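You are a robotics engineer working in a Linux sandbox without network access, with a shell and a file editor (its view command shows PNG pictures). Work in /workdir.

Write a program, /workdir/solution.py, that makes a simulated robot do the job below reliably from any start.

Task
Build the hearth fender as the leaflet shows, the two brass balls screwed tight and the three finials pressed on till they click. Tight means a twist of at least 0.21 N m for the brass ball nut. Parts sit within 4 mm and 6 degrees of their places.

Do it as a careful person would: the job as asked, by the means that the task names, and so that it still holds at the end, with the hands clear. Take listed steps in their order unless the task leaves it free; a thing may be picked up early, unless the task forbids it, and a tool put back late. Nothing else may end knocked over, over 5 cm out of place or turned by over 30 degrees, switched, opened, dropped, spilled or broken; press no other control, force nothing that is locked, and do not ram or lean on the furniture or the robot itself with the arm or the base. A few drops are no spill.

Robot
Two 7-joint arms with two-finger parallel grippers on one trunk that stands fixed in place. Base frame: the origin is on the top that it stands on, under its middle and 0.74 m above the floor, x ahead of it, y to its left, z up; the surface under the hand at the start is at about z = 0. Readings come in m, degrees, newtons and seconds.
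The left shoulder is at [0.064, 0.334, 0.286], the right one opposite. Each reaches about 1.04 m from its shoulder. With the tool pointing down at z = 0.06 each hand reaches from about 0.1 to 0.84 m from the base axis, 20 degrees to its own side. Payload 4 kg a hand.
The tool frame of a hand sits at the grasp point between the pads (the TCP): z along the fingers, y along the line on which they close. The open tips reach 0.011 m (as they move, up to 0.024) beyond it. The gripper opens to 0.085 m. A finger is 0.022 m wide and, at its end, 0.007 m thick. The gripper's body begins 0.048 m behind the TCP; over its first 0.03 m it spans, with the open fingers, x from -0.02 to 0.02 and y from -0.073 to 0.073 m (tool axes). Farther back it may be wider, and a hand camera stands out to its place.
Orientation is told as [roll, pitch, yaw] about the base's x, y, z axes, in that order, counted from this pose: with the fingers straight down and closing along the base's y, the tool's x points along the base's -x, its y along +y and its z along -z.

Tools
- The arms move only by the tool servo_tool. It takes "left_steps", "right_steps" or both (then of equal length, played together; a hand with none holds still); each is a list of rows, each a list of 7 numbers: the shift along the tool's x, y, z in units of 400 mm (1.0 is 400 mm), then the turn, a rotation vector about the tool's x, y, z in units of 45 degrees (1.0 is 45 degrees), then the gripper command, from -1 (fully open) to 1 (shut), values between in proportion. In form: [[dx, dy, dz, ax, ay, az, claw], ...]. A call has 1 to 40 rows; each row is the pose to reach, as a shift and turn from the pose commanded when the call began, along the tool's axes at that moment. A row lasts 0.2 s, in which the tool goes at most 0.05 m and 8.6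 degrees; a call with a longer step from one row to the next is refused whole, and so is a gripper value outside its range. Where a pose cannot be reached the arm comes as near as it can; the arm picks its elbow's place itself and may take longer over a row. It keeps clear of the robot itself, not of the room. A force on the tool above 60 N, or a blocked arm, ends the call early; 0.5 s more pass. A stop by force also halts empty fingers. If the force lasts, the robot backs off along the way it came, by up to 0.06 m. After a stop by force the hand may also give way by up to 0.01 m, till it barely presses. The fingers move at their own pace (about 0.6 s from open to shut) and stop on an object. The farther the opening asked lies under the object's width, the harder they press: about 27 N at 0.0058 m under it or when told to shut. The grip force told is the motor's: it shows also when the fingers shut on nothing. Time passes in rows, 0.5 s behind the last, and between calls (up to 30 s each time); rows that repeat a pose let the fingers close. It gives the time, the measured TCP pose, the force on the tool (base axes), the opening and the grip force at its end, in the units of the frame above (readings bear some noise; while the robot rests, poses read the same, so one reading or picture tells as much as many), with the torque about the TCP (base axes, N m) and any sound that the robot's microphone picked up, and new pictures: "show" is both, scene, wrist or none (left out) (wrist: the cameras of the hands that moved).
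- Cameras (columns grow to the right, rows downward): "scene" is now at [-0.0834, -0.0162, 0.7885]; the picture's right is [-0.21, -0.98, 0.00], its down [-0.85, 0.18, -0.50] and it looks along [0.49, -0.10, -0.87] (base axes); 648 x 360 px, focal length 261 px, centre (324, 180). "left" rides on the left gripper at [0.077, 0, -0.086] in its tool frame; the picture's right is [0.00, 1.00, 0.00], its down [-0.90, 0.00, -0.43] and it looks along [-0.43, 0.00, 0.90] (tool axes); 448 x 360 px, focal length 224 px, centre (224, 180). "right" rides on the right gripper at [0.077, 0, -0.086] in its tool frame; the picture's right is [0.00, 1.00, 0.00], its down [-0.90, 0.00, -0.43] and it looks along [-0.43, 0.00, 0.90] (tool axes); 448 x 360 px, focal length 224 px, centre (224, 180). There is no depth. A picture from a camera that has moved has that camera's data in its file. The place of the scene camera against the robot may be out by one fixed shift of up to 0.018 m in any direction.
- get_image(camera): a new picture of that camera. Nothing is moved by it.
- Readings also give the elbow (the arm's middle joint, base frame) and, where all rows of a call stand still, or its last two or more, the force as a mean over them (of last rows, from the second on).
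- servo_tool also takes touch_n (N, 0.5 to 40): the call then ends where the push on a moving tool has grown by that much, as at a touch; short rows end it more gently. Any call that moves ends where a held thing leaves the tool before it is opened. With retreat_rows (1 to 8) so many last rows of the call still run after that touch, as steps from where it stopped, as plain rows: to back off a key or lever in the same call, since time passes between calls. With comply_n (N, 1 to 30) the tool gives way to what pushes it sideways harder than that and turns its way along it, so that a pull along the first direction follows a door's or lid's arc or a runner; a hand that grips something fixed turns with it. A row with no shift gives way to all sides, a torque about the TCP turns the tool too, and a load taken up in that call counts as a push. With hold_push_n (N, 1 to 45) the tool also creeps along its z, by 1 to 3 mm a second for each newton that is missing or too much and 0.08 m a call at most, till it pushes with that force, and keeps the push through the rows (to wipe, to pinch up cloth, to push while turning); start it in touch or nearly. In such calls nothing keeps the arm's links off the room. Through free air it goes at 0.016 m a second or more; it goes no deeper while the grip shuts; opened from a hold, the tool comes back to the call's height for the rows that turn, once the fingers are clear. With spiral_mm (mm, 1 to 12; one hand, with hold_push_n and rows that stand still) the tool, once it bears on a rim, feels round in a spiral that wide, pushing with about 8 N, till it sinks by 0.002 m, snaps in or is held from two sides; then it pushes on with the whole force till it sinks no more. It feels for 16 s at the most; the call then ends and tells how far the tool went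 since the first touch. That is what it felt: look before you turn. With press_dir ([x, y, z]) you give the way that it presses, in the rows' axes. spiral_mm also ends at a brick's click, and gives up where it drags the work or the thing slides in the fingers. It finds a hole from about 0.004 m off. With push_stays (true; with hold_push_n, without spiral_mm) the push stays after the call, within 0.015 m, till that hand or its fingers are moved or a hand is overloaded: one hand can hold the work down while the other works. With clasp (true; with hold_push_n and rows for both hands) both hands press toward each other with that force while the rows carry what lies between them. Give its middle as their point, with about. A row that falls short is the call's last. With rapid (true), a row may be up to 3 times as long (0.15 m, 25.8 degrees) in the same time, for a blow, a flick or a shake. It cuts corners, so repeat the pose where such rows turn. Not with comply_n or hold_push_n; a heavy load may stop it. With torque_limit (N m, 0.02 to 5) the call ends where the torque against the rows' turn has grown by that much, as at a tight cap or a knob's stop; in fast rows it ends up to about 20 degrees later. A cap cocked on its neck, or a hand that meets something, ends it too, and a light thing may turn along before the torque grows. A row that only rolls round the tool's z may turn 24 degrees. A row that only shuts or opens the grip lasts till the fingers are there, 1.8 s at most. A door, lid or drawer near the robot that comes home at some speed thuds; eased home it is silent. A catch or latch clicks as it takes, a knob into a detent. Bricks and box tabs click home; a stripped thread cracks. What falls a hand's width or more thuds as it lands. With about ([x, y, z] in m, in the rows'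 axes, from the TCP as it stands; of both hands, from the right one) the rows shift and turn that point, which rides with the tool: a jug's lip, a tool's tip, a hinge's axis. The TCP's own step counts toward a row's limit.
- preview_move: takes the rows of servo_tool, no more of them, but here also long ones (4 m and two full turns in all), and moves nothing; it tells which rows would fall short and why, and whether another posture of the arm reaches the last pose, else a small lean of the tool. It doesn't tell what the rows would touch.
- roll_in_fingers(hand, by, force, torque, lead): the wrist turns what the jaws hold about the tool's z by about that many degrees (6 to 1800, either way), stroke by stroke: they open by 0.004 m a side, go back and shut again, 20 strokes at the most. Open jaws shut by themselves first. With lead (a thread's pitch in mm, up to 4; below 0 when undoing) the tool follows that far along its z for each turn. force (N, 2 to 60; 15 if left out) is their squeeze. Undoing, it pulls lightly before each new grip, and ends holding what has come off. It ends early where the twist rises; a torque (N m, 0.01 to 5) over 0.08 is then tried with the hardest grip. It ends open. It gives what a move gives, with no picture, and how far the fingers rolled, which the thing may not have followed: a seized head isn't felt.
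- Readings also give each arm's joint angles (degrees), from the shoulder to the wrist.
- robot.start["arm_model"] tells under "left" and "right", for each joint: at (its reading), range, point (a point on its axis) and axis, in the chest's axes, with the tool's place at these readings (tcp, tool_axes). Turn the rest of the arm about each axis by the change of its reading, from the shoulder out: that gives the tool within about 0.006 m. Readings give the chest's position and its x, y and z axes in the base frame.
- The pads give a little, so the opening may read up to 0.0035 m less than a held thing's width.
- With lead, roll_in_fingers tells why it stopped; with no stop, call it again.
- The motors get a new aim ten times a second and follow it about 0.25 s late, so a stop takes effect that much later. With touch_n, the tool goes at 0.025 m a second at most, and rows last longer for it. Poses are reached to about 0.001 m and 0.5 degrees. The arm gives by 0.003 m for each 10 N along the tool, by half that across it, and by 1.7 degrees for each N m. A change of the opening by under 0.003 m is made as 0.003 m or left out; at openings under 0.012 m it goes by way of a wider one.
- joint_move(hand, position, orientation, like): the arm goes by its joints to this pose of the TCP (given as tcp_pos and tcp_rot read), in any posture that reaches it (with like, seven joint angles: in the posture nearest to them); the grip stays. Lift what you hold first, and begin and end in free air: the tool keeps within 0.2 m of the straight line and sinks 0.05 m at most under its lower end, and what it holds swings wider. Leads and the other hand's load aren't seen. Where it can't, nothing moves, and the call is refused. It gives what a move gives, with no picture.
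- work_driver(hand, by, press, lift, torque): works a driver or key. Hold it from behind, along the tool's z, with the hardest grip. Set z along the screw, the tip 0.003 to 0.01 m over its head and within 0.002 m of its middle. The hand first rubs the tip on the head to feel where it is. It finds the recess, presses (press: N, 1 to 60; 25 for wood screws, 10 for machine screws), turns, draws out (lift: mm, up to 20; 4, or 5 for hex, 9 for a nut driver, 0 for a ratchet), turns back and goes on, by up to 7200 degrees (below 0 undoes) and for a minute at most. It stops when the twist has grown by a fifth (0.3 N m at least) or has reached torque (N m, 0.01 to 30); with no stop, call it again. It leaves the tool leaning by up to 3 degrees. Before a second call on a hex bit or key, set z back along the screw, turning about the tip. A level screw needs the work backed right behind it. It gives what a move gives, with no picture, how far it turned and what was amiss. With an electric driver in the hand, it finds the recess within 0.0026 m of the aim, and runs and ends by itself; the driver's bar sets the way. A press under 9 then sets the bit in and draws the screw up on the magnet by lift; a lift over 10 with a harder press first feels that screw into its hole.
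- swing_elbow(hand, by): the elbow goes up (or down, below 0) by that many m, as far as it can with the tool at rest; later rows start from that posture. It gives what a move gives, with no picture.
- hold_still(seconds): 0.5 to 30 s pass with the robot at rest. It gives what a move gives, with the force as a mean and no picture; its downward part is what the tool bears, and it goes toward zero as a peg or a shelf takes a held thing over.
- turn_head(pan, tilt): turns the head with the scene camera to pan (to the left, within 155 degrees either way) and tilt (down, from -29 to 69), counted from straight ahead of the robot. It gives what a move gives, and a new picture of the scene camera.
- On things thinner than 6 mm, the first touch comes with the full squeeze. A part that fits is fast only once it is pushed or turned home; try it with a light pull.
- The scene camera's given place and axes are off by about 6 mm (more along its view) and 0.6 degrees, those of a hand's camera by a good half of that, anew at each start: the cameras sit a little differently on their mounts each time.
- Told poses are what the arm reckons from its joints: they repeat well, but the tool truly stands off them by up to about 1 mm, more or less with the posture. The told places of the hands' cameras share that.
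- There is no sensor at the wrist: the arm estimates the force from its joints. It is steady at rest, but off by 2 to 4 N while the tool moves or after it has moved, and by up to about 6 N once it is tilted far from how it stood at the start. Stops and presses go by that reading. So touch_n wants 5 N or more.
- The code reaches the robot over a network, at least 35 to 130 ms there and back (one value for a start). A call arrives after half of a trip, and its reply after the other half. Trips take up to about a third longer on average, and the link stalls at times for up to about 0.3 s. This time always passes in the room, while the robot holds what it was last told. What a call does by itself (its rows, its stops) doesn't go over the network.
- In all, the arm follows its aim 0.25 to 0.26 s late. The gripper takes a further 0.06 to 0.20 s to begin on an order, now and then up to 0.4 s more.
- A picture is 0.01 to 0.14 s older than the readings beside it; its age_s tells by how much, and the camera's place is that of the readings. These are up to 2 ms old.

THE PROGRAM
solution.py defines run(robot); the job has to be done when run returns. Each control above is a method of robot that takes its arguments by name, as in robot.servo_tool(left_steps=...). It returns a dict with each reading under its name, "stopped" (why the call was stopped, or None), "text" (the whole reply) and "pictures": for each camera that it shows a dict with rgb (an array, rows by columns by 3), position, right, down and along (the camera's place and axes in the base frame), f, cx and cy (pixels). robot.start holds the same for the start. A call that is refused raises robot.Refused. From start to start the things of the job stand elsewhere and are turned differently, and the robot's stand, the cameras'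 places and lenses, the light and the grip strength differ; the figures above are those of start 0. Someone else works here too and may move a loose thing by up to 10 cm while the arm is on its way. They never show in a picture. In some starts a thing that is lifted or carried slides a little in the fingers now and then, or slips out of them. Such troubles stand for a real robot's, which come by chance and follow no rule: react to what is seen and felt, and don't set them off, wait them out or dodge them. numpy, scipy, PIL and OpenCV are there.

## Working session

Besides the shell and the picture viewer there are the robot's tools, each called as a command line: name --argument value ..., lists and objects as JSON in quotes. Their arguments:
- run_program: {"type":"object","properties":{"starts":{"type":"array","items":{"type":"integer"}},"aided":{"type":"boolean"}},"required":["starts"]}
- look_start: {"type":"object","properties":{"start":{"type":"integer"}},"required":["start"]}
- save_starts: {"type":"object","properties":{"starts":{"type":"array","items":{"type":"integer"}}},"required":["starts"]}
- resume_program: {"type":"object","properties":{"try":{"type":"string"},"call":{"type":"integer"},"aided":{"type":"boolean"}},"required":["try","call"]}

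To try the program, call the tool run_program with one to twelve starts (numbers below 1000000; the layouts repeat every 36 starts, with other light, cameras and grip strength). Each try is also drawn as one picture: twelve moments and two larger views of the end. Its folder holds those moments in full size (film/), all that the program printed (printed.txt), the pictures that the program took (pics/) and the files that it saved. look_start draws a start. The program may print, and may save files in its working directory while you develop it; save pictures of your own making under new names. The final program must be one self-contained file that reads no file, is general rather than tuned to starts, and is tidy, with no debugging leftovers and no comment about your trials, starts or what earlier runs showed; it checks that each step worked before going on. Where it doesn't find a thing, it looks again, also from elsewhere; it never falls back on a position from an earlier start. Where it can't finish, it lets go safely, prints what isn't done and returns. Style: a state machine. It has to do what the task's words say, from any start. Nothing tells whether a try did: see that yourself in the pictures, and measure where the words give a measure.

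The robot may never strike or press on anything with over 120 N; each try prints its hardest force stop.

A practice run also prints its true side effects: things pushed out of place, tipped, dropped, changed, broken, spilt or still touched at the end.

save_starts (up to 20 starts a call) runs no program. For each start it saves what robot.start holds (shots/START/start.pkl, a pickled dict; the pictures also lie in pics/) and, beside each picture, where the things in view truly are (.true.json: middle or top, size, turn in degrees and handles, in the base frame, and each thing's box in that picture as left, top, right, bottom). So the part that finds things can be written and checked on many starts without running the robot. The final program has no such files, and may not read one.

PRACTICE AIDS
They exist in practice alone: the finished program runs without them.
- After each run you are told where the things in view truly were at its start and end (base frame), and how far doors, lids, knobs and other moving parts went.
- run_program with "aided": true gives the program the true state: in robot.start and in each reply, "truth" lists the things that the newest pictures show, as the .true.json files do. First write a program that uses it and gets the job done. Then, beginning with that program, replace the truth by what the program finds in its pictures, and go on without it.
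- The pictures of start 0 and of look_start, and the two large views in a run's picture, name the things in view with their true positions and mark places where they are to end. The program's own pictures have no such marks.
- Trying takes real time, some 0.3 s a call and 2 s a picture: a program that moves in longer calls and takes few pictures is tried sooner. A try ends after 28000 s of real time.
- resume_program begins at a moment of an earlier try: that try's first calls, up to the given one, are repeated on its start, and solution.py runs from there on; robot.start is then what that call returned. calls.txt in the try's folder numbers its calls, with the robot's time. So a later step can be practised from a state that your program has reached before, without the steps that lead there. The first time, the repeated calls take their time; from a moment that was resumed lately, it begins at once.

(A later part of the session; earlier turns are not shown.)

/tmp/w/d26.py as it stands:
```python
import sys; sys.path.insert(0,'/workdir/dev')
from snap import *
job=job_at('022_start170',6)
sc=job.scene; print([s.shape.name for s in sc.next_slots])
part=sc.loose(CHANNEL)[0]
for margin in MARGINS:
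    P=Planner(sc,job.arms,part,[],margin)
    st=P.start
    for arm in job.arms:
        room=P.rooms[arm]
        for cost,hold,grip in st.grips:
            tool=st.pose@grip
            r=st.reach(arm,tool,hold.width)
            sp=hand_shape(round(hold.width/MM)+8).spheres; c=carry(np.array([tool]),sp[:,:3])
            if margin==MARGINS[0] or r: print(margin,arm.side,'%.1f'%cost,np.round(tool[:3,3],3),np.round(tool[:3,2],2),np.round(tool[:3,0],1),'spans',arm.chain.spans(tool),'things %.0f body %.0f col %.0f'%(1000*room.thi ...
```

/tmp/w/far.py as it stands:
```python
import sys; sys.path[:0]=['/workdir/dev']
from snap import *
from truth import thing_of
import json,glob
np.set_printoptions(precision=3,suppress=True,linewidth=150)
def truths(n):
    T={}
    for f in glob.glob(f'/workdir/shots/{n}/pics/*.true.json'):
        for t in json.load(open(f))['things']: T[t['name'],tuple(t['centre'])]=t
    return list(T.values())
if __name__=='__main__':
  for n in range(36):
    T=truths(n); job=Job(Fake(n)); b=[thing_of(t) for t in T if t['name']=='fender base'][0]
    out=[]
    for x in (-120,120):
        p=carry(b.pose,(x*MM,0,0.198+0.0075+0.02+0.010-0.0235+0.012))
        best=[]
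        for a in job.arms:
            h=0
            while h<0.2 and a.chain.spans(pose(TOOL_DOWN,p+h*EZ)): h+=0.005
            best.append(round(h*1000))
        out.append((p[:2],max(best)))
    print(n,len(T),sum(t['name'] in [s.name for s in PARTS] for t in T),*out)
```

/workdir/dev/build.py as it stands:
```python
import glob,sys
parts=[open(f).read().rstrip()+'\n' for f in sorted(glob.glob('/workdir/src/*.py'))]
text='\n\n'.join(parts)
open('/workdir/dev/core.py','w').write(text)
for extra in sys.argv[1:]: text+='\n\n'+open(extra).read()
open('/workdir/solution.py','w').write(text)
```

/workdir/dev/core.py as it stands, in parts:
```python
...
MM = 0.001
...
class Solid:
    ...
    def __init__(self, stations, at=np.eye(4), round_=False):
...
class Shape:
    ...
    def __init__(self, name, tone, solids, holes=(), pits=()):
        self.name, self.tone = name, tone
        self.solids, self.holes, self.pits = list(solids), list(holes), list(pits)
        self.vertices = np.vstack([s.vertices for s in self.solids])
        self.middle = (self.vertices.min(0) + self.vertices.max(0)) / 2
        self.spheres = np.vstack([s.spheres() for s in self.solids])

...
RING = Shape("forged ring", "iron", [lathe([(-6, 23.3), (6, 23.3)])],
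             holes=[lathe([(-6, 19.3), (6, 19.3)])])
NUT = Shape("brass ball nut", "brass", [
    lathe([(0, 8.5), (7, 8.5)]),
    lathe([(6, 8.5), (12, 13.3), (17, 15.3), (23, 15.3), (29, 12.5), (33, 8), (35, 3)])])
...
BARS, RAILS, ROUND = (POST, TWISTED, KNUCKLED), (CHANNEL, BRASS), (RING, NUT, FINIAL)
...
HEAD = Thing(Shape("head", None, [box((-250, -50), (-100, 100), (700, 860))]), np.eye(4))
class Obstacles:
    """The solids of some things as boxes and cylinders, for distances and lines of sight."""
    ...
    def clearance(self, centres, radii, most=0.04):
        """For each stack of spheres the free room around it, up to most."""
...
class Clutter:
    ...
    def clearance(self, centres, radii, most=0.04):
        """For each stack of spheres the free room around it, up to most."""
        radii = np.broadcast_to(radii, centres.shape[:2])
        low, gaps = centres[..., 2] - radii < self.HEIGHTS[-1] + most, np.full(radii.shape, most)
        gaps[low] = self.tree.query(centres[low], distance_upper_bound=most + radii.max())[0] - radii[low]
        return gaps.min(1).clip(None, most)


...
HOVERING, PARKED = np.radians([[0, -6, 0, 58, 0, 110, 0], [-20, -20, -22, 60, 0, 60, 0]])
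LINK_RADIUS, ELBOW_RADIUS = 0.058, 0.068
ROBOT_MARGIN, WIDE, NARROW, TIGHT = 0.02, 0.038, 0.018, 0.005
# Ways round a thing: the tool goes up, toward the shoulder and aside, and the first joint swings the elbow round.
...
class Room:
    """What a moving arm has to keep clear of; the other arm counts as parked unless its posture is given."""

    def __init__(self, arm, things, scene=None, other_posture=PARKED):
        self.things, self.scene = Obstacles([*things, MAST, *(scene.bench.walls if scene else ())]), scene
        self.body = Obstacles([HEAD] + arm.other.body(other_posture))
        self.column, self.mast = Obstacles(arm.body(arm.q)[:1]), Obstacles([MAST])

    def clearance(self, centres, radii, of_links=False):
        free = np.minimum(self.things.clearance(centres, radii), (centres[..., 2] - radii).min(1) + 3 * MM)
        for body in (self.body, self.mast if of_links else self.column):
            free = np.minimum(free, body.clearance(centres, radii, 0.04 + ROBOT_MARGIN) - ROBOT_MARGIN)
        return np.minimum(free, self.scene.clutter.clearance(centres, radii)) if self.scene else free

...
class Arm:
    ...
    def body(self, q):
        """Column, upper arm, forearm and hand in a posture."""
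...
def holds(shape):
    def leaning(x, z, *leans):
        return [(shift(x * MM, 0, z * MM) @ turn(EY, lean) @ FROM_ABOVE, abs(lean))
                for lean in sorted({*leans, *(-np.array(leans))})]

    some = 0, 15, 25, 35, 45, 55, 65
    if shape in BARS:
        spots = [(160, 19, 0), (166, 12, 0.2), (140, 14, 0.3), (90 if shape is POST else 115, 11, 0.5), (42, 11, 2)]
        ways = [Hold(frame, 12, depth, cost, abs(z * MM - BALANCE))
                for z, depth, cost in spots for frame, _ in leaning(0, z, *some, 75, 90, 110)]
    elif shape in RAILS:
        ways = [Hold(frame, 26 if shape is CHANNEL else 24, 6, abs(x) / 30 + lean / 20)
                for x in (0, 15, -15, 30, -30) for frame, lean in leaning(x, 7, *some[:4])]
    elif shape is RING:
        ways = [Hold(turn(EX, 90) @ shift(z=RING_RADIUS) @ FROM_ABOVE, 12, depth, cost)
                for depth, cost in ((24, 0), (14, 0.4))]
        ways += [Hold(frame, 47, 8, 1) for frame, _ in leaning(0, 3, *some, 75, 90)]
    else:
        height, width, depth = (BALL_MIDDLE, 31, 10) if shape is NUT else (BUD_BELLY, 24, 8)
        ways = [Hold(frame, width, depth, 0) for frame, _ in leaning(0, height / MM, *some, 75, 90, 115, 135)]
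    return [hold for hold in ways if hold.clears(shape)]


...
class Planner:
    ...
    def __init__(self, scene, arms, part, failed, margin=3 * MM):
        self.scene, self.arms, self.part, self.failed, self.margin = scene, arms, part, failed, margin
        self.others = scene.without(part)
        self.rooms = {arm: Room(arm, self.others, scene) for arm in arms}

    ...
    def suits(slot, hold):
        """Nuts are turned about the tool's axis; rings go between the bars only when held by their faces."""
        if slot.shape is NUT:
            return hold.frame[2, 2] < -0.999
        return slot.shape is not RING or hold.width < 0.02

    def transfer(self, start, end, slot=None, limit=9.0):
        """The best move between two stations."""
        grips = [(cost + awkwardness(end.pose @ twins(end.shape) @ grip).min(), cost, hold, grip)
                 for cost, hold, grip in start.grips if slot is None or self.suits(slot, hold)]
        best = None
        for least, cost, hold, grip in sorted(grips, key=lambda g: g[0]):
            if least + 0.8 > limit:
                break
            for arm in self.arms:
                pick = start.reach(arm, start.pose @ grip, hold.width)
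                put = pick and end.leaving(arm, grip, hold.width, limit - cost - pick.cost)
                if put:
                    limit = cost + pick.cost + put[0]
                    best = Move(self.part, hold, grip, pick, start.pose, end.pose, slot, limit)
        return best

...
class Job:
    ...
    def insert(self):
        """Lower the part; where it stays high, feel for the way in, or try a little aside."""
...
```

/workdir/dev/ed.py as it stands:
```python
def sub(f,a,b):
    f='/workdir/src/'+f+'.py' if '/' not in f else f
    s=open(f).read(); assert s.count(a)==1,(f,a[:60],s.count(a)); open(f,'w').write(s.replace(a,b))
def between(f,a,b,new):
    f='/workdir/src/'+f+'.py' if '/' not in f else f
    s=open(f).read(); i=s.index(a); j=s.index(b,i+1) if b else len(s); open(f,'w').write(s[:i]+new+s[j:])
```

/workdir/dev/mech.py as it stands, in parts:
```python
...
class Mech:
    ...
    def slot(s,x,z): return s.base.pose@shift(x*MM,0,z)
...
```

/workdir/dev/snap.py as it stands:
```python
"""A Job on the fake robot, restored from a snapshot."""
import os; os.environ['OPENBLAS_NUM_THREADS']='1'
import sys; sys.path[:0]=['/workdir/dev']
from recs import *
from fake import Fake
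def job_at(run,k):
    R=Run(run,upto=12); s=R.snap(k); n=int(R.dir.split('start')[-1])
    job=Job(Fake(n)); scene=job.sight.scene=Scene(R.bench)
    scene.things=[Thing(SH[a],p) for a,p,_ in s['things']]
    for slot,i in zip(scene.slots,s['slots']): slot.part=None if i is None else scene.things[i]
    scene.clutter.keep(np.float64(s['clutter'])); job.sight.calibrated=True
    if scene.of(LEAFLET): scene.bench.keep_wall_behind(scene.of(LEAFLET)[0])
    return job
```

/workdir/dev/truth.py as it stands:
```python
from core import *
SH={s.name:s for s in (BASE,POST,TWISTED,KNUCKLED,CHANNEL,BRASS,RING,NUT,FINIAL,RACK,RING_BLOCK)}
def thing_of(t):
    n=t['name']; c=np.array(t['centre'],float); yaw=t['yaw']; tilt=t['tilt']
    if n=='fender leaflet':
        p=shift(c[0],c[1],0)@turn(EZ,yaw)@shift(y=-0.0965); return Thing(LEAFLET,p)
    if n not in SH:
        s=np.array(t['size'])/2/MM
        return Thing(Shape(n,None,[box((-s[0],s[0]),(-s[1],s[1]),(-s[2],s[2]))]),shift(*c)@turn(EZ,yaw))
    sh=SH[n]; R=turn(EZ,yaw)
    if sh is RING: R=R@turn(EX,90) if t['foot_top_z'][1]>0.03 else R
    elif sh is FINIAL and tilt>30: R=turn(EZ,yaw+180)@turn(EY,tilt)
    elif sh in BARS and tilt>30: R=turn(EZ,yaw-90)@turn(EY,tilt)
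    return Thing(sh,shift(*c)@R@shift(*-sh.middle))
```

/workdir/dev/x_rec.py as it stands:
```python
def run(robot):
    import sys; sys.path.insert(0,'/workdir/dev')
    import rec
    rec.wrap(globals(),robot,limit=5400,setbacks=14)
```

```bash
cd /workdir && cat > /tmp/w/e1.py <<'EOF'
import sys; sys.path.insert(0,'/workdir/dev')
from ed import *
sub('f_plans','for x in (0, 15, -15, 30, -30) for frame','for x in (0, 15, -15, 30, -30, 48, -48) for frame')
EOF
python3 /tmp/w/e1.py; python3 dev/build.py dev/x_rec.py; python3 /tmp/w/d26.py 2>&1 | cut -c1-170 | awk '{for(i=1;i<=NF;i++){if($i=="body")b=$(i+1); if($i=="col")c=$(i+1)} if(b>8 && c>8) print}' | head -50
```

```text
0.003 left 2.3 [ 0.162 -0.276  0.027] [ 0.03 -0.26 -0.97] [ 0.1 -1.   0.3] spans True things 40 body 10 col 100 49 False
0.003 left 2.3 [ 0.162 -0.276  0.027] [ 0.03 -0.26 -0.97] [-0.1  1.  -0.3] spans True things 40 body 11 col 100 48 False
0.003 left 2.9 [ 0.172 -0.363  0.027] [-0.03  0.26 -0.97] [-0.1  1.   0.3] spans False things 40 body 10 col 100 0 False
0.003 left 2.9 [ 0.172 -0.363  0.027] [-0.03  0.26 -0.97] [ 0.1 -1.  -0.3] spans False things 40 body 14 col 100 0 False
0.003 left 2.9 [ 0.16  -0.258  0.027] [ 0.03 -0.26 -0.97] [ 0.1 -1.   0.3] spans True things 40 body 10 col 100 49 False
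0.003 left 2.9 [ 0.16  -0.258  0.027] [ 0.03 -0.26 -0.97] [-0.1  1.  -0.3] spans True things 40 body 26 col 100 48 True
0.003 right 2.3 [ 0.162 -0.276  0.027] [ 0.03 -0.26 -0.97] [ 0.1 -1.   0.3] spans False things 40 body 100 col 10 0 False
0.003 right 2.3 [ 0.162 -0.276  0.027] [ 0.03 -0.26 -0.97] [-0.1  1.  -0.3] spans False things 40 body 100 col 11 0 False
0.003 right 2.9 [ 0.172 -0.363  0.027] [-0.03  0.26 -0.97] [-0.1  1.   0.3] spans False things 40 body 100 col 10 0 False
0.003 right 2.9 [ 0.172 -0.363  0.027] [-0.03  0.26 -0.97] [ 0.1 -1.  -0.3] spans False things 40 body 100 col 14 0 False
0.003 right 2.9 [ 0.16  -0.258  0.027] [ 0.03 -0.26 -0.97] [ 0.1 -1.   0.3] spans False things 40 body 100 col 10 0 False
0.003 right 2.9 [ 0.16  -0.258  0.027] [ 0.03 -0.26 -0.97] [-0.1  1.  -0.3] spans False things 40 body 100 col 26 0 False
0.0005 left 2.9 [ 0.16  -0.258  0.027] [ 0.03 -0.26 -0.97] [-0.1  1.  -0.3] spans True things 40 body 26 col 100 48 True
-0.0025 left 2.9 [ 0.16  -0.258  0.027] [ 0.03 -0.26 -0.97] [-0.1  1.  -0.3] spans True things 40 body 26 col 100 48 True
```

```bash
cd /workdir && cat > /tmp/w/e1.py <<'EOF'
import sys; sys.path.insert(0,'/workdir/dev')
from ed import *
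sub('f_plans','''abs(x) / 30 + lean / 20)
''','''abs(x) / 30 + lean / 20, abs(x) * MM)
''')
between('f_plans','''        """Nuts are turned about''','''    def transfer''','''        """Nuts are turned about the tool's axis, rails must hang level, and rings go in only when held by their faces."""
        if slot.shape is NUT:
            return hold.frame[2, 2] < -0.999
        if slot.shape in RAILS:
            return hold.lever < 0.035
        return slot.shape is not RING or hold.width < 0.02

''')
sub('f_plans','''self.rooms = {arm: Room(arm, self.others, scene) for arm in arms}''','''self.rooms = {arm: Room(arm, self.others, scene, berth=BERTH if margin > MM else BERTH / 2) for arm in arms}''')
sub('e_arm','''ROBOT_MARGIN, WIDE, NARROW, TIGHT = 0.02, 0.038, 0.018, 0.005''','''BERTH = 0.02                                    # around the robot's own parts
WIDE, NARROW, TIGHT = 0.038, 0.018, 0.005       # margins on the way''')
sub('e_arm','''    def __init__(self, arm, things, scene=None, other_posture=PARKED):
''','''    def __init__(self, arm, things, scene=None, other_posture=PARKED, berth=BERTH):
''')
sub('e_arm','''        self.body = Obstacles([HEAD] + arm.other.body(other_posture))
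''','''        self.body, self.berth = Obstacles([HEAD] + arm.other.body(other_posture)), berth
''')
sub('e_arm','''body.clearance(centres, radii, 0.04 + ROBOT_MARGIN) - ROBOT_MARGIN)''','''body.clearance(centres, radii, 0.04 + self.berth) - self.berth)''')
EOF
python3 /tmp/w/e1.py; grep -n ROBOT_MARGIN src/*.py; python3 dev/build.py dev/x_rec.py; 
python3 - <<'EOF' > /tmp/w/latest.txt
import glob
best={}
for f in sorted(glob.glob('/workdir/runs/*/snap_0*.pkl')):
    r=f.split('/')[3]; best[int(r.split('start')[1])%36]=r
print(' '.join(best[k] for k in sorted(best)))
EOF
cat /tmp/w/latest.txt; python3 /tmp/w/fk2.py 022_start170
```

```text
020_start108 015_start1 017_start74 015_start3 017_start76 020_start113 022_start150 017_start79 020_start116 020_start117 015_start10 017_start83 015_start12 022_start157 017_start86 022_start159 017_start88 020_start125 022_start163 022_start164 020_start129 022_start167 022_start170 022_start171 020_start136 022_start173 016_start66 022_start175 019_start68 022_start177 022_start178
022_start170 poR0 poR0 knR*5 knR0 twR0 twR0 chL*5 chR2 riR0 riR0 riR1 riR1 brR1 nuR*3 nuR0 nuR*3 nuR1 fiR4 fiL6 fiR*5 fiR0 | The fender is built. 38s
```

```bash
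cd /workdir && cat /tmp/w/lg.sh; sed -n '138,215p' runs/022_start171/log.txt | cut -c1-200
```

```text
#!/bin/bash
# lg.sh run from to  (call numbers)
awk -v a=$2 -v b=$3 '/^  #[0-9]+/{n=substr($1,2)+0} n>=a&&n<=b' /workdir/runs/$1/log.txt | grep -v "^PRINT Setback\| pic \(left\|right\)$" | sed 's/stopped \(in row [0-9]* \)\?(\(left\|right\) hand): //; s/servo [lr] //; s/ cpu .*//; s/, / /g; s/touch_n.: /T/; s/hold_push_n.: /P/; s/[{}'"'"']//g; s/0\.\([0-9][0-9][0-9]\)/.\1/g' | cut -c1-${4:-140}
PRINT Setback: INJECTED
== recover cpu 62 real 467
  #105 servo l t272 [0.384, -0.1397, 0.4081] [0.0, -14.8, -87.0] F [-0.1, 0.2, -2.4] g 0.012 {'touch_n': 18} 
== put_aside cpu 62 real 476
  #106 joint l t276 [0.4697, 0.0524, 0.2728] [1.7, -10.0, -50.2] F [-1.4, -2.1, -1.5] g 0.012  
  #107 joint l t278 [0.4252, 0.3005, 0.2104] [0.1, -17.4, 0.1] F [-0.9, -1.5, -2.2] g 0.012  
== tip_over cpu 63 real 482
  #108 servo l t282 [0.4266, 0.3006, 0.1655] [0.1, -17.3, 0.1] F [-2.2, 0.0, -2.0] g 0.012 {'touch_n': 7} stopped in row 14 (left hand): TOUCH
  #109 servo l t288 [0.5205, 0.3001, 0.1589] [-0.4, -17.4, 0.2] F [-3.2, -0.9, 1.4] g 0.012 {'hold_push_n': 6} 
  #110 servo l t295 [0.5791, 0.3006, 0.1409] [-0.4, -17.2, 0.3] F [-2.8, -2.0, 2.2] g 0.012 {'hold_push_n': 6} 
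  #111 servo l t301 [0.5857, 0.3002, 0.0309] [0.1, -17.5, 0.1] F [-2.6, -0.7, -1.3] g 0.012 {'touch_n': 9} stopped in row 29 (left hand): TOUCH
== release cpu 63 real 508
  #112 servo l t302 [0.5859, 0.3003, 0.0309] [0.1, -18.1, 0.1] F [-2.5, -0.7, 0.0] g 0.0283  
  #113 servo l t306 [0.5649, 0.2996, 0.1053] [0.1, -18.1, 0.1] F [-1.5, -0.6, -1.0] g 0.0283 {'touch_n': 15} 
== verify cpu 63 real 511
  #114 pic left
  #115 servo l t308 [0.5649, 0.2997, 0.1049] [0.1, -18.0, 0.1] F [-1.4, -0.6, -1.0] g 0.0853  
  #116 joint l t313 [0.5378, 0.3219, 0.1699] [-0.2, -18.5, -119.9] F [0.3, -0.9, 0.8] g 0.0853  
  #117 pic left
== look_again cpu 63 real 519
  #118 joint l t318 [0.4157, -0.0825, 0.3292] [-0.1, -18.3, -119.8] F [1.6, -0.1, 0.3] g 0.0853  
  #119 pic left
  #120 joint l t328 [0.3278, -0.1705, 0.3286] [0.0, -18.5, 30.2] F [-1.5, 0.9, -0.7] g 0.0853  
  #121 pic left
  #122 joint l t332 [0.2783, -0.0773, 0.3047] [-0.2, -33.6, -30.0] F [-1.4, -1.5, -0.9] g 0.0853  
  #123 pic left
    fender base [0.377, -0.021, 0.023] z[0.0, 0.0, 1.0] 0.90
    leaflet [0.653, -0.016, 0.132] z[0.0, -0.0, 1.0] 0.32
    leaflet [0.641, 0.847, 0.132] z[0.0, -0.0, 1.0] 0.84
    bar block [0.36, 0.271, 0.02] z[-0.0, -0.0, 1.0] 0.93
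    ring block [0.269, -0.335, 0.008] z[-0.0, 0.0, 1.0] 0.90
    collared post [0.361, 0.271, 0.106] z[-0.0, -0.0, 1.0] 0.69
    twisted bar [0.362, 0.223, 0.106] z[-0.01, 0.01, 1.0] 0.68
    twisted bar [0.361, 0.367, 0.106] z[-0.01, -0.0, 1.0] 0.64
    channel rail [0.216, 0.033, 0.006] z[0.0, 0.0, 1.0] 0.83
    brass rail [0.5, -0.009, 0.004] z[-0.0, -0.0, 1.0] 0.92
    knuckled bar [0.235, 0.31, 0.013] z[0.21, 0.97, -0.09] 0.98
    brass ball nut [0.383, -0.516, 0.017] z[0.0, 0.0, 1.0] 0.99
    brass ball nut [0.146, -0.248, 0.018] z[0.0, -0.0, 1.0] 0.86
    forged ring [0.133, -0.178, 0.023] z[0.08, 1.0, 0.0] 0.98
    forged ring [0.354, -0.289, 0.023] z[-0.97, 0.24, 0.0] 0.97
    forged ring [0.118, -0.073, 0.023] z[0.9, -0.44, 0.0] 0.98
    forged ring [0.39, -0.209, 0.023] z[-1.0, 0.02, 0.0] 0.88
    bud finial [0.495, -0.271, 0.011] z[0.54, -0.8, -0.24] 0.99
    bud finial [0.427, -0.289, 0.012] z[-0.02, 1.0, 0.02] 0.98
    bud finial [0.253, -0.158, 0.011] z[0.84, -0.48, -0.24] 0.99
    collared post [0.545, 0.302, 0.011] z[1.0, 0.0, 0.05] 0.95
    clutter 101858 cams ['[-1.8, -1.6, 5.0] [0.6, 0.0, 0.0]', '[-2.1, 3.0, 2.6] [0.2, 0.6, -0.4]']
== choose cpu 67 real 538
  move collared post [0.361, 0.271, 0.106] z[-0.0, -0.0, 1.0] 0.69 right to slot 0 cost 0.9 grip [0.0, 0.0, 0.165] lean 0 open 0.036000000000000004
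== approach cpu 67 real 539
  #124 servo r t336 [0.4318, -0.2492, 0.8531] [32.9, 76.6, -147.0] F [2.6, 2.5, -1.9] g 0.0357  
  #125 joint l t340 [0.4775, 0.0669, 0.5751] [-51.7, 7.9, 75.6] F [-1.7, -0.5, -1.4] g 0.0853  
  #126 joint l t344 [0.4315, 0.249, 0.853] [-33.0, 76.5, 147.0] F [-3.4, -0.2, -2.1] g 0.0853  
  #127 joint r t346 [0.5864, -0.0214, 0.6032] [6.7, 40.3, -133.6] F [1.1, 1.7, -0.6] g 0.0357  
  #128 joint r t349 [0.3603, 0.2708, 0.2431] [0.4, -0.1, -90.1] F [2.9, -0.1, -2.1] g 0.0357  
  #129 servo r t350 [0.3611, 0.2709, 0.2429] [-0.1, 0.5, -90.2] F [1.5, -0.8, -3.1] g 0.0357  
  #131 pic right
  pre collared post [0.361, 0.27, 0.106] z[-0.0, -0.0, 1.0] 0.69 support 0.75 like [0.6, 0.06] moved [1.3, -0.3, -0.0] [0.0, -0.0, -0.2] err [0.8, 0.2, -0.1] [0.18, 0.0, -0.01]
== grip cpu 67 real 555
  #132 servo r t351 [0.3606, 0.2689, 0.2187] [-0.1, 0.5, -90.2] F [1.6, 0.1, -0.7] g 0.0357  
  #133 servo r t354 [0.3606, 0.2701, 0.1732] [0.2, 0.1, -90.2] F [1.2, -0.9, -0.4] g 0.0357 {'touch_n': 10} 
  #134 servo r t355 [0.3604, 0.2702, 0.1734] [0.1, 0.1, -90.7] F [0.7, -1.1, 0.0] g 0.012  
== lift cpu 67 real 560
  #135 servo r t359 [0.3608, 0.2705, 0.2425] [0.2, 0.1, -90.7] F [1.1, 0.2, -3.1] g 0.012 {'touch_n': 18} 
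== bring cpu 67 real 566
  #136 joint r t363 [0.1412, 0.0858, 0.6504] [-18.9, 30.7, -126.2] F [1.9, 2.3, -2.8] g 0.012  
  #137 joint r t366 [0.3841, -0.1412, 0.4077] [-0.1, 0.0, -176.5] F [1.4, -0.7, -3.8] g 0.012  
  #138 servo r t367 [0.384, -0.1408, 0.4093] [-0.1, 0.0, -177.0] F [1.4, -0.3, -3.6] g 0.012  
  put lean 0 cost 0.1
== align cpu 68 real 577
  #141 servo r t369 [0.3839, -0.2408, 0.4096] [0.1, 0.0, -177.0] F [3.0, 1.2, -3.4] g 0.012  
  #142 pic right
  TRUE side collared post in tool [0.3, 0.1, 0.3] tilt 0 believed 0 gap 0.012
  load mid [-0.2, -0.6, -0.1] rot [0.1, -0.0, -0.1] err [-0.6, 0.6, 0.4]
  #143 servo r t371 [0.3842, -0.1406, 0.4088] [0.2, 0.0, -176.5] F [2.0, -0.5, -4.2] g 0.012  
  #144 pic right
  TRUE over collared post in tool [0.2, 0.7, 0.6] tilt 0 believed 0 gap 0.012
```

```bash
cd /workdir && (timeout 3000 python3 /tmp/w/fk2.py $(cut -d' ' -f1-16 /tmp/w/latest.txt) > /tmp/w/fa.txt 2>&1 &) ; (timeout 3000 python3 /tmp/w/fk2.py $(cut -d' ' -f17- /tmp/w/latest.txt) > /tmp/w/fb.txt 2>&1 &) ; sed -n '330,505p' runs/022_start175/log.txt | grep -v "^    \| pic \(left\|right\)$" | cut -c1-190 | sed 's/ cpu .*//'
```

```text
  #228 servo r t474 [0.2918, -0.0391, 0.2256] [0.0, 0.1, -92.2] F [1.0, 0.1, -0.5] g 0.0119 {'touch_n': 10} 
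  TRUE over twisted bar in tool [-2.2, -0.6, 0.2] tilt 0 believed 0 gap 0.0119
  fender True 0.71 [-1.0, -0.5, 0.0] [0.0, 0.0, -0.0] err [0.0, 0.3, 0.0]
PRINT Setback: INJECTED
== recover
  #230 servo r t483 [0.2924, -0.04, 0.4084] [0.0, 0.1, -92.2] F [1.6, 0.5, -2.4] g 0.0119 {'touch_n': 18} 
== put_aside
  #231 joint r t487 [0.4013, -0.499, 0.2114] [-0.2, 0.3, 180.0] F [2.7, 2.3, -0.7] g 0.0119  
== tip_over
  #232 servo r t491 [0.4015, -0.4992, 0.1648] [-0.2, 0.3, 180.0] F [1.7, 0.5, 0.2] g 0.0119 {'touch_n': 7} stopped in row 14 (right hand): TOUCH
  #233 servo r t497 [0.4968, -0.4992, 0.1594] [-0.2, -0.3, -180.0] F [-0.6, -0.6, 2.8] g 0.0119 {'hold_push_n': 6} 
  #234 servo r t504 [0.5544, -0.4991, 0.1498] [-0.2, -0.1, 180.0] F [-0.2, -0.4, 2.0] g 0.0119 {'hold_push_n': 6} 
  #235 servo r t505 [0.557, -0.4993, 0.1473] [-0.3, 0.4, 180.0] F [0.9, 0.1, -0.2] g 0.0119 {'touch_n': 9} stopped in row 4 (right hand): TOUCH
== release
  #236 servo r t507 [0.5557, -0.4988, 0.1475] [-0.2, 0.1, -180.0] F [1.4, 0.4, 2.1] g 0.0284  
  #237 servo r t511 [0.5553, -0.4989, 0.2256] [-0.2, 0.1, -180.0] F [0.0, 0.8, -0.4] g 0.0284 {'touch_n': 15} 
== verify
  #239 servo r t513 [0.5553, -0.4989, 0.2252] [-0.2, 0.1, -180.0] F [0.0, 0.8, -0.4] g 0.0848  
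  #240 joint r t518 [0.4879, -0.478, 0.1663] [-0.1, -18.6, -60.2] F [2.3, 0.0, 2.0] g 0.0848  
== look_again
  #242 joint r t522 [0.4353, -0.2091, 0.2611] [-0.9, -19.6, -16.1] F [2.1, -0.2, 0.5] g 0.0848  
  #243 joint r t524 [0.2352, -0.0714, 0.3285] [-0.2, -18.6, 30.2] F [1.7, 0.9, 1.7] g 0.0848  
  #245 joint r t532 [0.2916, 0.0259, 0.3284] [-0.1, -18.5, -89.9] F [1.6, -0.2, 2.1] g 0.0848  
  #247 joint r t538 [0.3472, -0.0713, 0.3287] [0.0, -18.6, 149.9] F [1.7, 2.1, 1.2] g 0.0848  
== choose
  move twisted bar [0.285, 0.407, 0.106] z[-0.0, -0.01, 1.0] 0.73 left to slot 3 cost 0.8 grip [0.0, 0.0, 0.165] lean 1 open 0.036000000000000004
== approach
  #249 servo l t542 [0.4314, 0.2494, 0.8527] [-32.8, 76.4, 147.3] F [1.2, 3.2, 1.0] g 0.0356  
  #250 joint r t546 [0.4311, -0.2497, 0.8534] [33.4, 76.5, -146.6] F [2.2, -1.4, 0.7] g 0.0848  
  #251 joint l t550 [0.2847, 0.4057, 0.2429] [0.1, 0.8, -102.9] F [1.8, 1.0, 0.5] g 0.0356  
  #252 servo l t551 [0.2849, 0.4047, 0.2425] [-0.4, 0.7, -102.9] F [1.8, 1.5, 0.2] g 0.0356  
  pre twisted bar [0.283, 0.409, 0.106] z[0.01, -0.02, 1.0] 0.73 support 0.78 like [0.91, 0.01] moved [-1.7, -2.7, -0.0] [-0.4, 0.1, 0.1] err [-0.7, 2.3, 0.4] [-0.08, 0.0, -0.07]
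== grip
  #255 servo l t552 [0.2829, 0.4071, 0.2188] [-0.6, 1.1, -103.0] F [2.4, -0.6, 0.0] g 0.0356  
  #256 servo l t555 [0.2842, 0.4079, 0.173] [-0.7, 1.1, -102.5] F [0.9, 0.4, -0.3] g 0.0356 {'touch_n': 10} 
  #257 servo l t556 [0.2843, 0.4079, 0.1731] [-0.5, 1.1, -102.5] F [1.2, 0.3, -0.2] g 0.0119  
== lift
  #258 servo l t560 [0.2844, 0.4084, 0.2433] [-0.6, 1.1, -102.5] F [1.1, 0.2, -3.2] g 0.0119 {'touch_n': 18} 
== bring
  #259 joint l t564 [0.3916, 0.2136, 0.4009] [-0.7, 0.3, 172.8] F [1.2, 0.4, -1.9] g 0.0119  
  #260 joint l t567 [0.2936, -0.0386, 0.4076] [-0.1, 0.1, 87.6] F [1.0, -0.4, -1.9] g 0.0119  
  #261 servo l t568 [0.2936, -0.0385, 0.4083] [-0.1, 0.1, 87.7] F [1.0, -0.3, -1.9] g 0.0119  
  put lean 0 cost 0.2
== align
  #264 servo l t570 [0.3941, -0.038, 0.4079] [-0.1, 0.1, 87.7] F [1.8, 1.2, -2.2] g 0.0119  
  TRUE side twisted bar in tool [-2.2, 0.3, -0.7] tilt 1 believed 0 gap 0.0119
  load mid [-0.3, 0.8, -0.2] rot [0.1, -0.0, 0.1] err [-0.5, -1.8, -0.5]
  #266 servo l t572 [0.2942, -0.0379, 0.4088] [0.4, -0.3, 87.2] F [1.0, 0.4, -2.8] g 0.0119  
  TRUE over twisted bar in tool [-2.3, -0.9, 0.4] tilt 1 believed 0 gap 0.0119
  fender True 0.74 [0.7, 0.6, 0.0] [0.0, 0.0, -0.1] err [-0.3, 2.4, 0.0]
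  #268 servo l t573 [0.2948, -0.0379, 0.4079] [-0.1, 0.2, 87.8] F [0.6, 0.2, -2.6] g 0.0119  
  #269 servo l t581 [0.2925, -0.038, 0.2252] [0.2, 0.1, 87.4] F [2.7, 0.9, -1.5] g 0.0119 {'touch_n': 10} 
  TRUE over twisted bar in tool [-1.9, -1.4, -0.2] tilt 1 believed 0 gap 0.0119
  fender True 0.68 [0.2, 0.3, 0.0] [0.0, 0.0, 0.0] err [-0.6, 2.6, 0.0]
== insert
  #271 servo l t582 [0.2939, -0.0378, 0.2261] [0.2, 0.1, 87.4] F [2.3, 1.2, -2.0] g 0.0119  
  #272 servo l t584 [0.2937, -0.0381, 0.2136] [0.2, 0.1, 87.9] F [0.0, 1.0, -1.7] g 0.0119 {'touch_n': 8} 
  #273 servo l t585 [0.2936, -0.0376, 0.2123] [-0.2, -0.3, 87.4] F [0.3, 0.9, -3.0] g 0.0119 {'touch_n': 8} 
  #274 servo l t586 [0.2947, -0.0378, 0.2108] [-0.1, -0.2, 87.6] F [1.0, 1.8, -1.9] g 0.0119 {'touch_n': 8} stopped in row 3 (left hand): TOUCH
  #275 servo l t588 [0.2929, -0.0374, 0.2193] [0.1, 0.2, 87.5] F [1.3, 1.0, -3.1] g 0.0119 {'touch_n': 18} 
  #276 servo l t588 [0.2943, -0.0343, 0.2188] [0.1, 0.2, 87.5] F [0.5, 1.0, -2.9] g 0.0119  
  #277 servo l t590 [0.2933, -0.0348, 0.2137] [0.2, -0.3, 87.5] F [0.7, 0.6, -1.2] g 0.0119 {'touch_n': 8} 
  #278 servo l t590 [0.2942, -0.0344, 0.2122] [0.1, 0.3, 87.5] F [0.4, 0.0, -1.3] g 0.0119 {'touch_n': 8} 
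  #279 servo l t592 [0.2945, -0.0347, 0.2109] [0.1, 0.2, 87.5] F [0.8, 1.2, -1.4] g 0.0119 {'touch_n': 8} stopped in row 4 (left hand): TOUCH
  #280 servo l t593 [0.2928, -0.0375, 0.2189] [0.1, 0.3, 87.5] F [2.1, 1.3, -3.7] g 0.0119 {'touch_n': 18} 
  #281 servo l t594 [0.2943, -0.0407, 0.2186] [0.2, -0.3, 88.0] F [0.7, 1.8, -3.2] g 0.0119  
  #282 servo l t595 [0.2928, -0.0401, 0.2143] [0.1, 0.2, 87.5] F [1.1, 0.4, -2.7] g 0.0119 {'touch_n': 8} 
  #283 servo l t596 [0.2941, -0.0402, 0.2113] [0.2, 0.2, 87.5] F [1.1, 0.4, -2.1] g 0.0119 {'touch_n': 8} 
  #284 servo l t599 [0.2937, -0.0411, 0.1812] [0.2, -0.2, 87.5] F [0.7, -0.1, -1.6] g 0.0119 {'touch_n': 8} stopped in row 14 (left hand): TOUCH
  height 0.3
== release
  #285 servo l t600 [0.2937, -0.0412, 0.1813] [0.2, -0.2, 87.5] F [0.4, 0.0, 0.7] g 0.0284  
  #286 servo l t604 [0.2935, -0.0416, 0.259] [0.2, -0.2, 87.5] F [0.2, -0.5, -0.4] g 0.0284 {'touch_n': 15} 
== verify
  #288 servo l t606 [0.2935, -0.0415, 0.2586] [0.2, -0.2, 87.5] F [0.1, -0.4, -0.4] g 0.0853  
  #289 joint l t608 [0.2181, 0.0439, 0.3295] [-7.5, -16.3, 46.2] F [0.7, 0.9, -0.4] g 0.0853  
  #290 joint l t610 [0.2277, -0.0374, 0.262] [0.1, -33.4, 0.0] F [0.4, 1.8, 0.8] g 0.0853  
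  sits 3 True [0.95, 0.06] err [-0.2, 2.6, 0.5]
PRINT Step 3: a twisted bar is in place
== look_again
== choose
  move twisted bar [0.51, -0.497, 0.007] z[-1.0, 0.0, -0.0] 0.67 right to [0.285, 0.406, 0.008] cost 7.5 grip [-0.02, -0.0, 0.118] lean 15 open 0.036000000000000004
== approach
  #292 servo r t613 [0.4313, -0.249, 0.8533] [33.3, 76.6, -146.6] F [2.0, -1.6, 0.8] g 0.0365  
  #293 joint l t617 [0.4481, 0.0493, 0.5192] [-38.7, 16.1, 89.9] F [-0.4, 2.1, 0.1] g 0.0853  
  #294 joint l t620 [0.4317, 0.2493, 0.853] [-33.5, 76.4, 146.5] F [0.8, 3.8, 0.9] g 0.0848  
  #295 joint r t624 [0.4712, -0.4963, 0.0951] [0.0, 15.0, 179.9] F [0.6, 0.8, 0.9] g 0.0365  
  #296 servo r t625 [0.4713, -0.4977, 0.0951] [0.1, 15.0, 179.9] F [0.6, 1.1, 0.5] g 0.0365  
  pre twisted bar [0.51, -0.498, 0.007] z[-1.0, -0.0, -0.0] 0.67 support 0.55 like [0.83, 0.04] moved [-0.1, 0.1, -0.1] [-0.1, 0.1, -1.1] err [-49.3, 0.4, -0.7] [-0.05, 0.0, -0.05]
== grip
  #299 servo r t626 [0.4791, -0.4982, 0.0714] [0.1, 15.0, 179.9] F [0.7, 1.3, 1.4] g 0.0365  
  #300 servo r t629 [0.4897, -0.4969, 0.0281] [0.1, 15.0, 179.9] F [0.6, -1.0, 2.8] g 0.0365 {'touch_n': 10} 
  #301 servo r t630 [0.4897, -0.4981, 0.0273] [-0.4, 15.0, -179.7] F [0.2, 0.0, 2.3] g 0.0365  
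  #302 servo r t631 [0.4896, -0.4981, 0.0272] [-0.5, 15.0, -179.7] F [0.3, 0.3, 2.4] g 0.0151  
== lift
  #303 servo r t635 [0.4891, -0.4974, 0.0825] [-0.5, 15.2, -179.7] F [1.3, 0.9, -0.4] g 0.0149 {'touch_n': 18} 
== bring
  #304 joint r t638 [0.3486, -0.4418, 0.2822] [-0.6, 14.9, -179.8] F [1.5, -1.2, -2.1] g 0.0149  
  #305 joint r t642 [0.5281, 0.0203, 0.4177] [-59.5, -3.8, 145.6] F [2.3, -0.8, 0.5] g 0.0149  
  #306 joint_move REFUSED it found no way there; nothing moved
  #307 joint r t646 [0.4524, 0.2298, 0.4663] [-65.9, -42.6, 141.3] F [2.5, -0.5, 0.7] g 0.0149  
  #308 joint r t650 [0.2812, 0.3858, 0.4569] [-1.1, -75.1, 78.6] F [2.8, -0.6, -0.2] g 0.0149  
  #309 joint r t652 [0.2811, 0.386, 0.1963] [0.0, -74.7, 77.5] F [1.3, 0.2, 1.1] g 0.0149  
  #310 servo r t654 [0.2811, 0.387, 0.197] [0.5, -75.0, 76.9] F [1.1, -0.3, 0.3] g 0.0149  
  put lean 75 cost 2.4
== set_down
  TRUE side twisted bar in tool [32.0, -0.3, 38.8] tilt 147 believed 0 gap 0.0149
  load mid [0.0, -0.3, -0.0] rot [-0.0, 0.0, 0.3] err [-6.3, -28.6, 41.0]
  #313 servo r t655 [0.28, 0.386, 0.1968] [-0.9, -75.5, 78.3] F [2.2, 1.0, 1.0] g 0.0149  
== insert
  #314 servo r t656 [0.281, 0.387, 0.1977] [-1.4, -74.8, 78.8] F [2.3, 0.3, 0.7] g 0.0149  
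  #315 servo r t658 [0.2805, 0.3868, 0.161] [-1.3, -74.8, 78.7] F [1.7, 1.4, 1.5] g 0.0149 {'touch_n': 8} 
  #316 servo r t659 [0.2806, 0.3867, 0.1588] [-0.8, -75.1, 78.2] F [2.3, 1.3, 0.8] g 0.0149 {'touch_n': 8} 
  #317 servo r t663 [0.2802, 0.3863, 0.1181] [-0.8, -75.4, 78.2] F [2.5, 0.5, 4.3] g 0.0149 {'touch_n': 8} 
  height -8.4
== withdraw
  #318 servo r t667 [0.2805, 0.3866, 0.1966] [-2.7, -74.9, 80.1] F [2.1, 0.6, -0.4] g 0.0149 {'touch_n': 18} 
== bring
  #319 joint r t670 [0.281, 0.3863, 0.3467] [-1.8, -75.2, 79.1] F [3.6, 0.5, 0.3] g 0.0149  
  #320 joint r t672 [0.2802, 0.3865, 0.1956] [-1.2, -74.8, 78.5] F [2.3, 0.2, 1.9] g 0.0149  
  #321 servo r t673 [0.2812, 0.3867, 0.1974] [-0.6, -75.1, 78.0] F [2.2, 0.2, 0.7] g 0.0149  
  put lean 75 cost 2.2
== set_down
  TRUE side twisted bar in tool [22.3, 0.5, 46.0] tilt 134 believed 0 gap 0.0149
  load mid [0.0, 0.1, -0.0] rot [0.0, 0.0, 0.1] err [-8.2, -37.9, 33.4]
  #324 servo r t674 [0.2799, 0.3866, 0.1969] [-2.6, -75.1, 79.9] F [2.6, 0.5, 1.4] g 0.0149  
== insert
  #325 servo r t675 [0.2809, 0.3865, 0.1963] [-0.4, -75.0, 78.2] F [3.2, 0.4, 0.5] g 0.0149  
  #326 servo r t678 [0.2802, 0.387, 0.1624] [-2.5, -74.9, 79.6] F [2.5, 0.7, 1.7] g 0.0149 {'touch_n': 8} 
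  #327 servo r t678 [0.2804, 0.3867, 0.1593] [-2.1, -75.2, 79.7] F [2.2, 0.2, 1.1] g 0.0149 {'touch_n': 8} 
  #328 servo r t682 [0.2811, 0.3868, 0.1181] [-0.1, -75.2, 77.8] F [2.6, -1.3, 4.7] g 0.0149 {'touch_n': 8} 
  height -8.4
== withdraw
  #329 servo r t686 [0.2803, 0.3872, 0.1961] [-2.0, -74.8, 79.2] F [2.8, 0.3, 0.6] g 0.0149 {'touch_n': 18} 
!! SETBACK the twisted bar does not go in
PRINT Setback: the twisted bar does not go in
== recover
== put_aside
== bring
  #330 joint r t689 [0.2795, 0.3871, 0.4562] [-1.0, -74.9, 78.5] F [1.1, -0.9, -0.8] g 0.0149  
  #331 joint_move REFUSED it found no way there; nothing moved
  #332 joint r t692 [0.4224, 0.2939, 0.4652] [1.2, -74.5, 75.4] F [1.6, 1.3, -0.2] g 0.0149  
```

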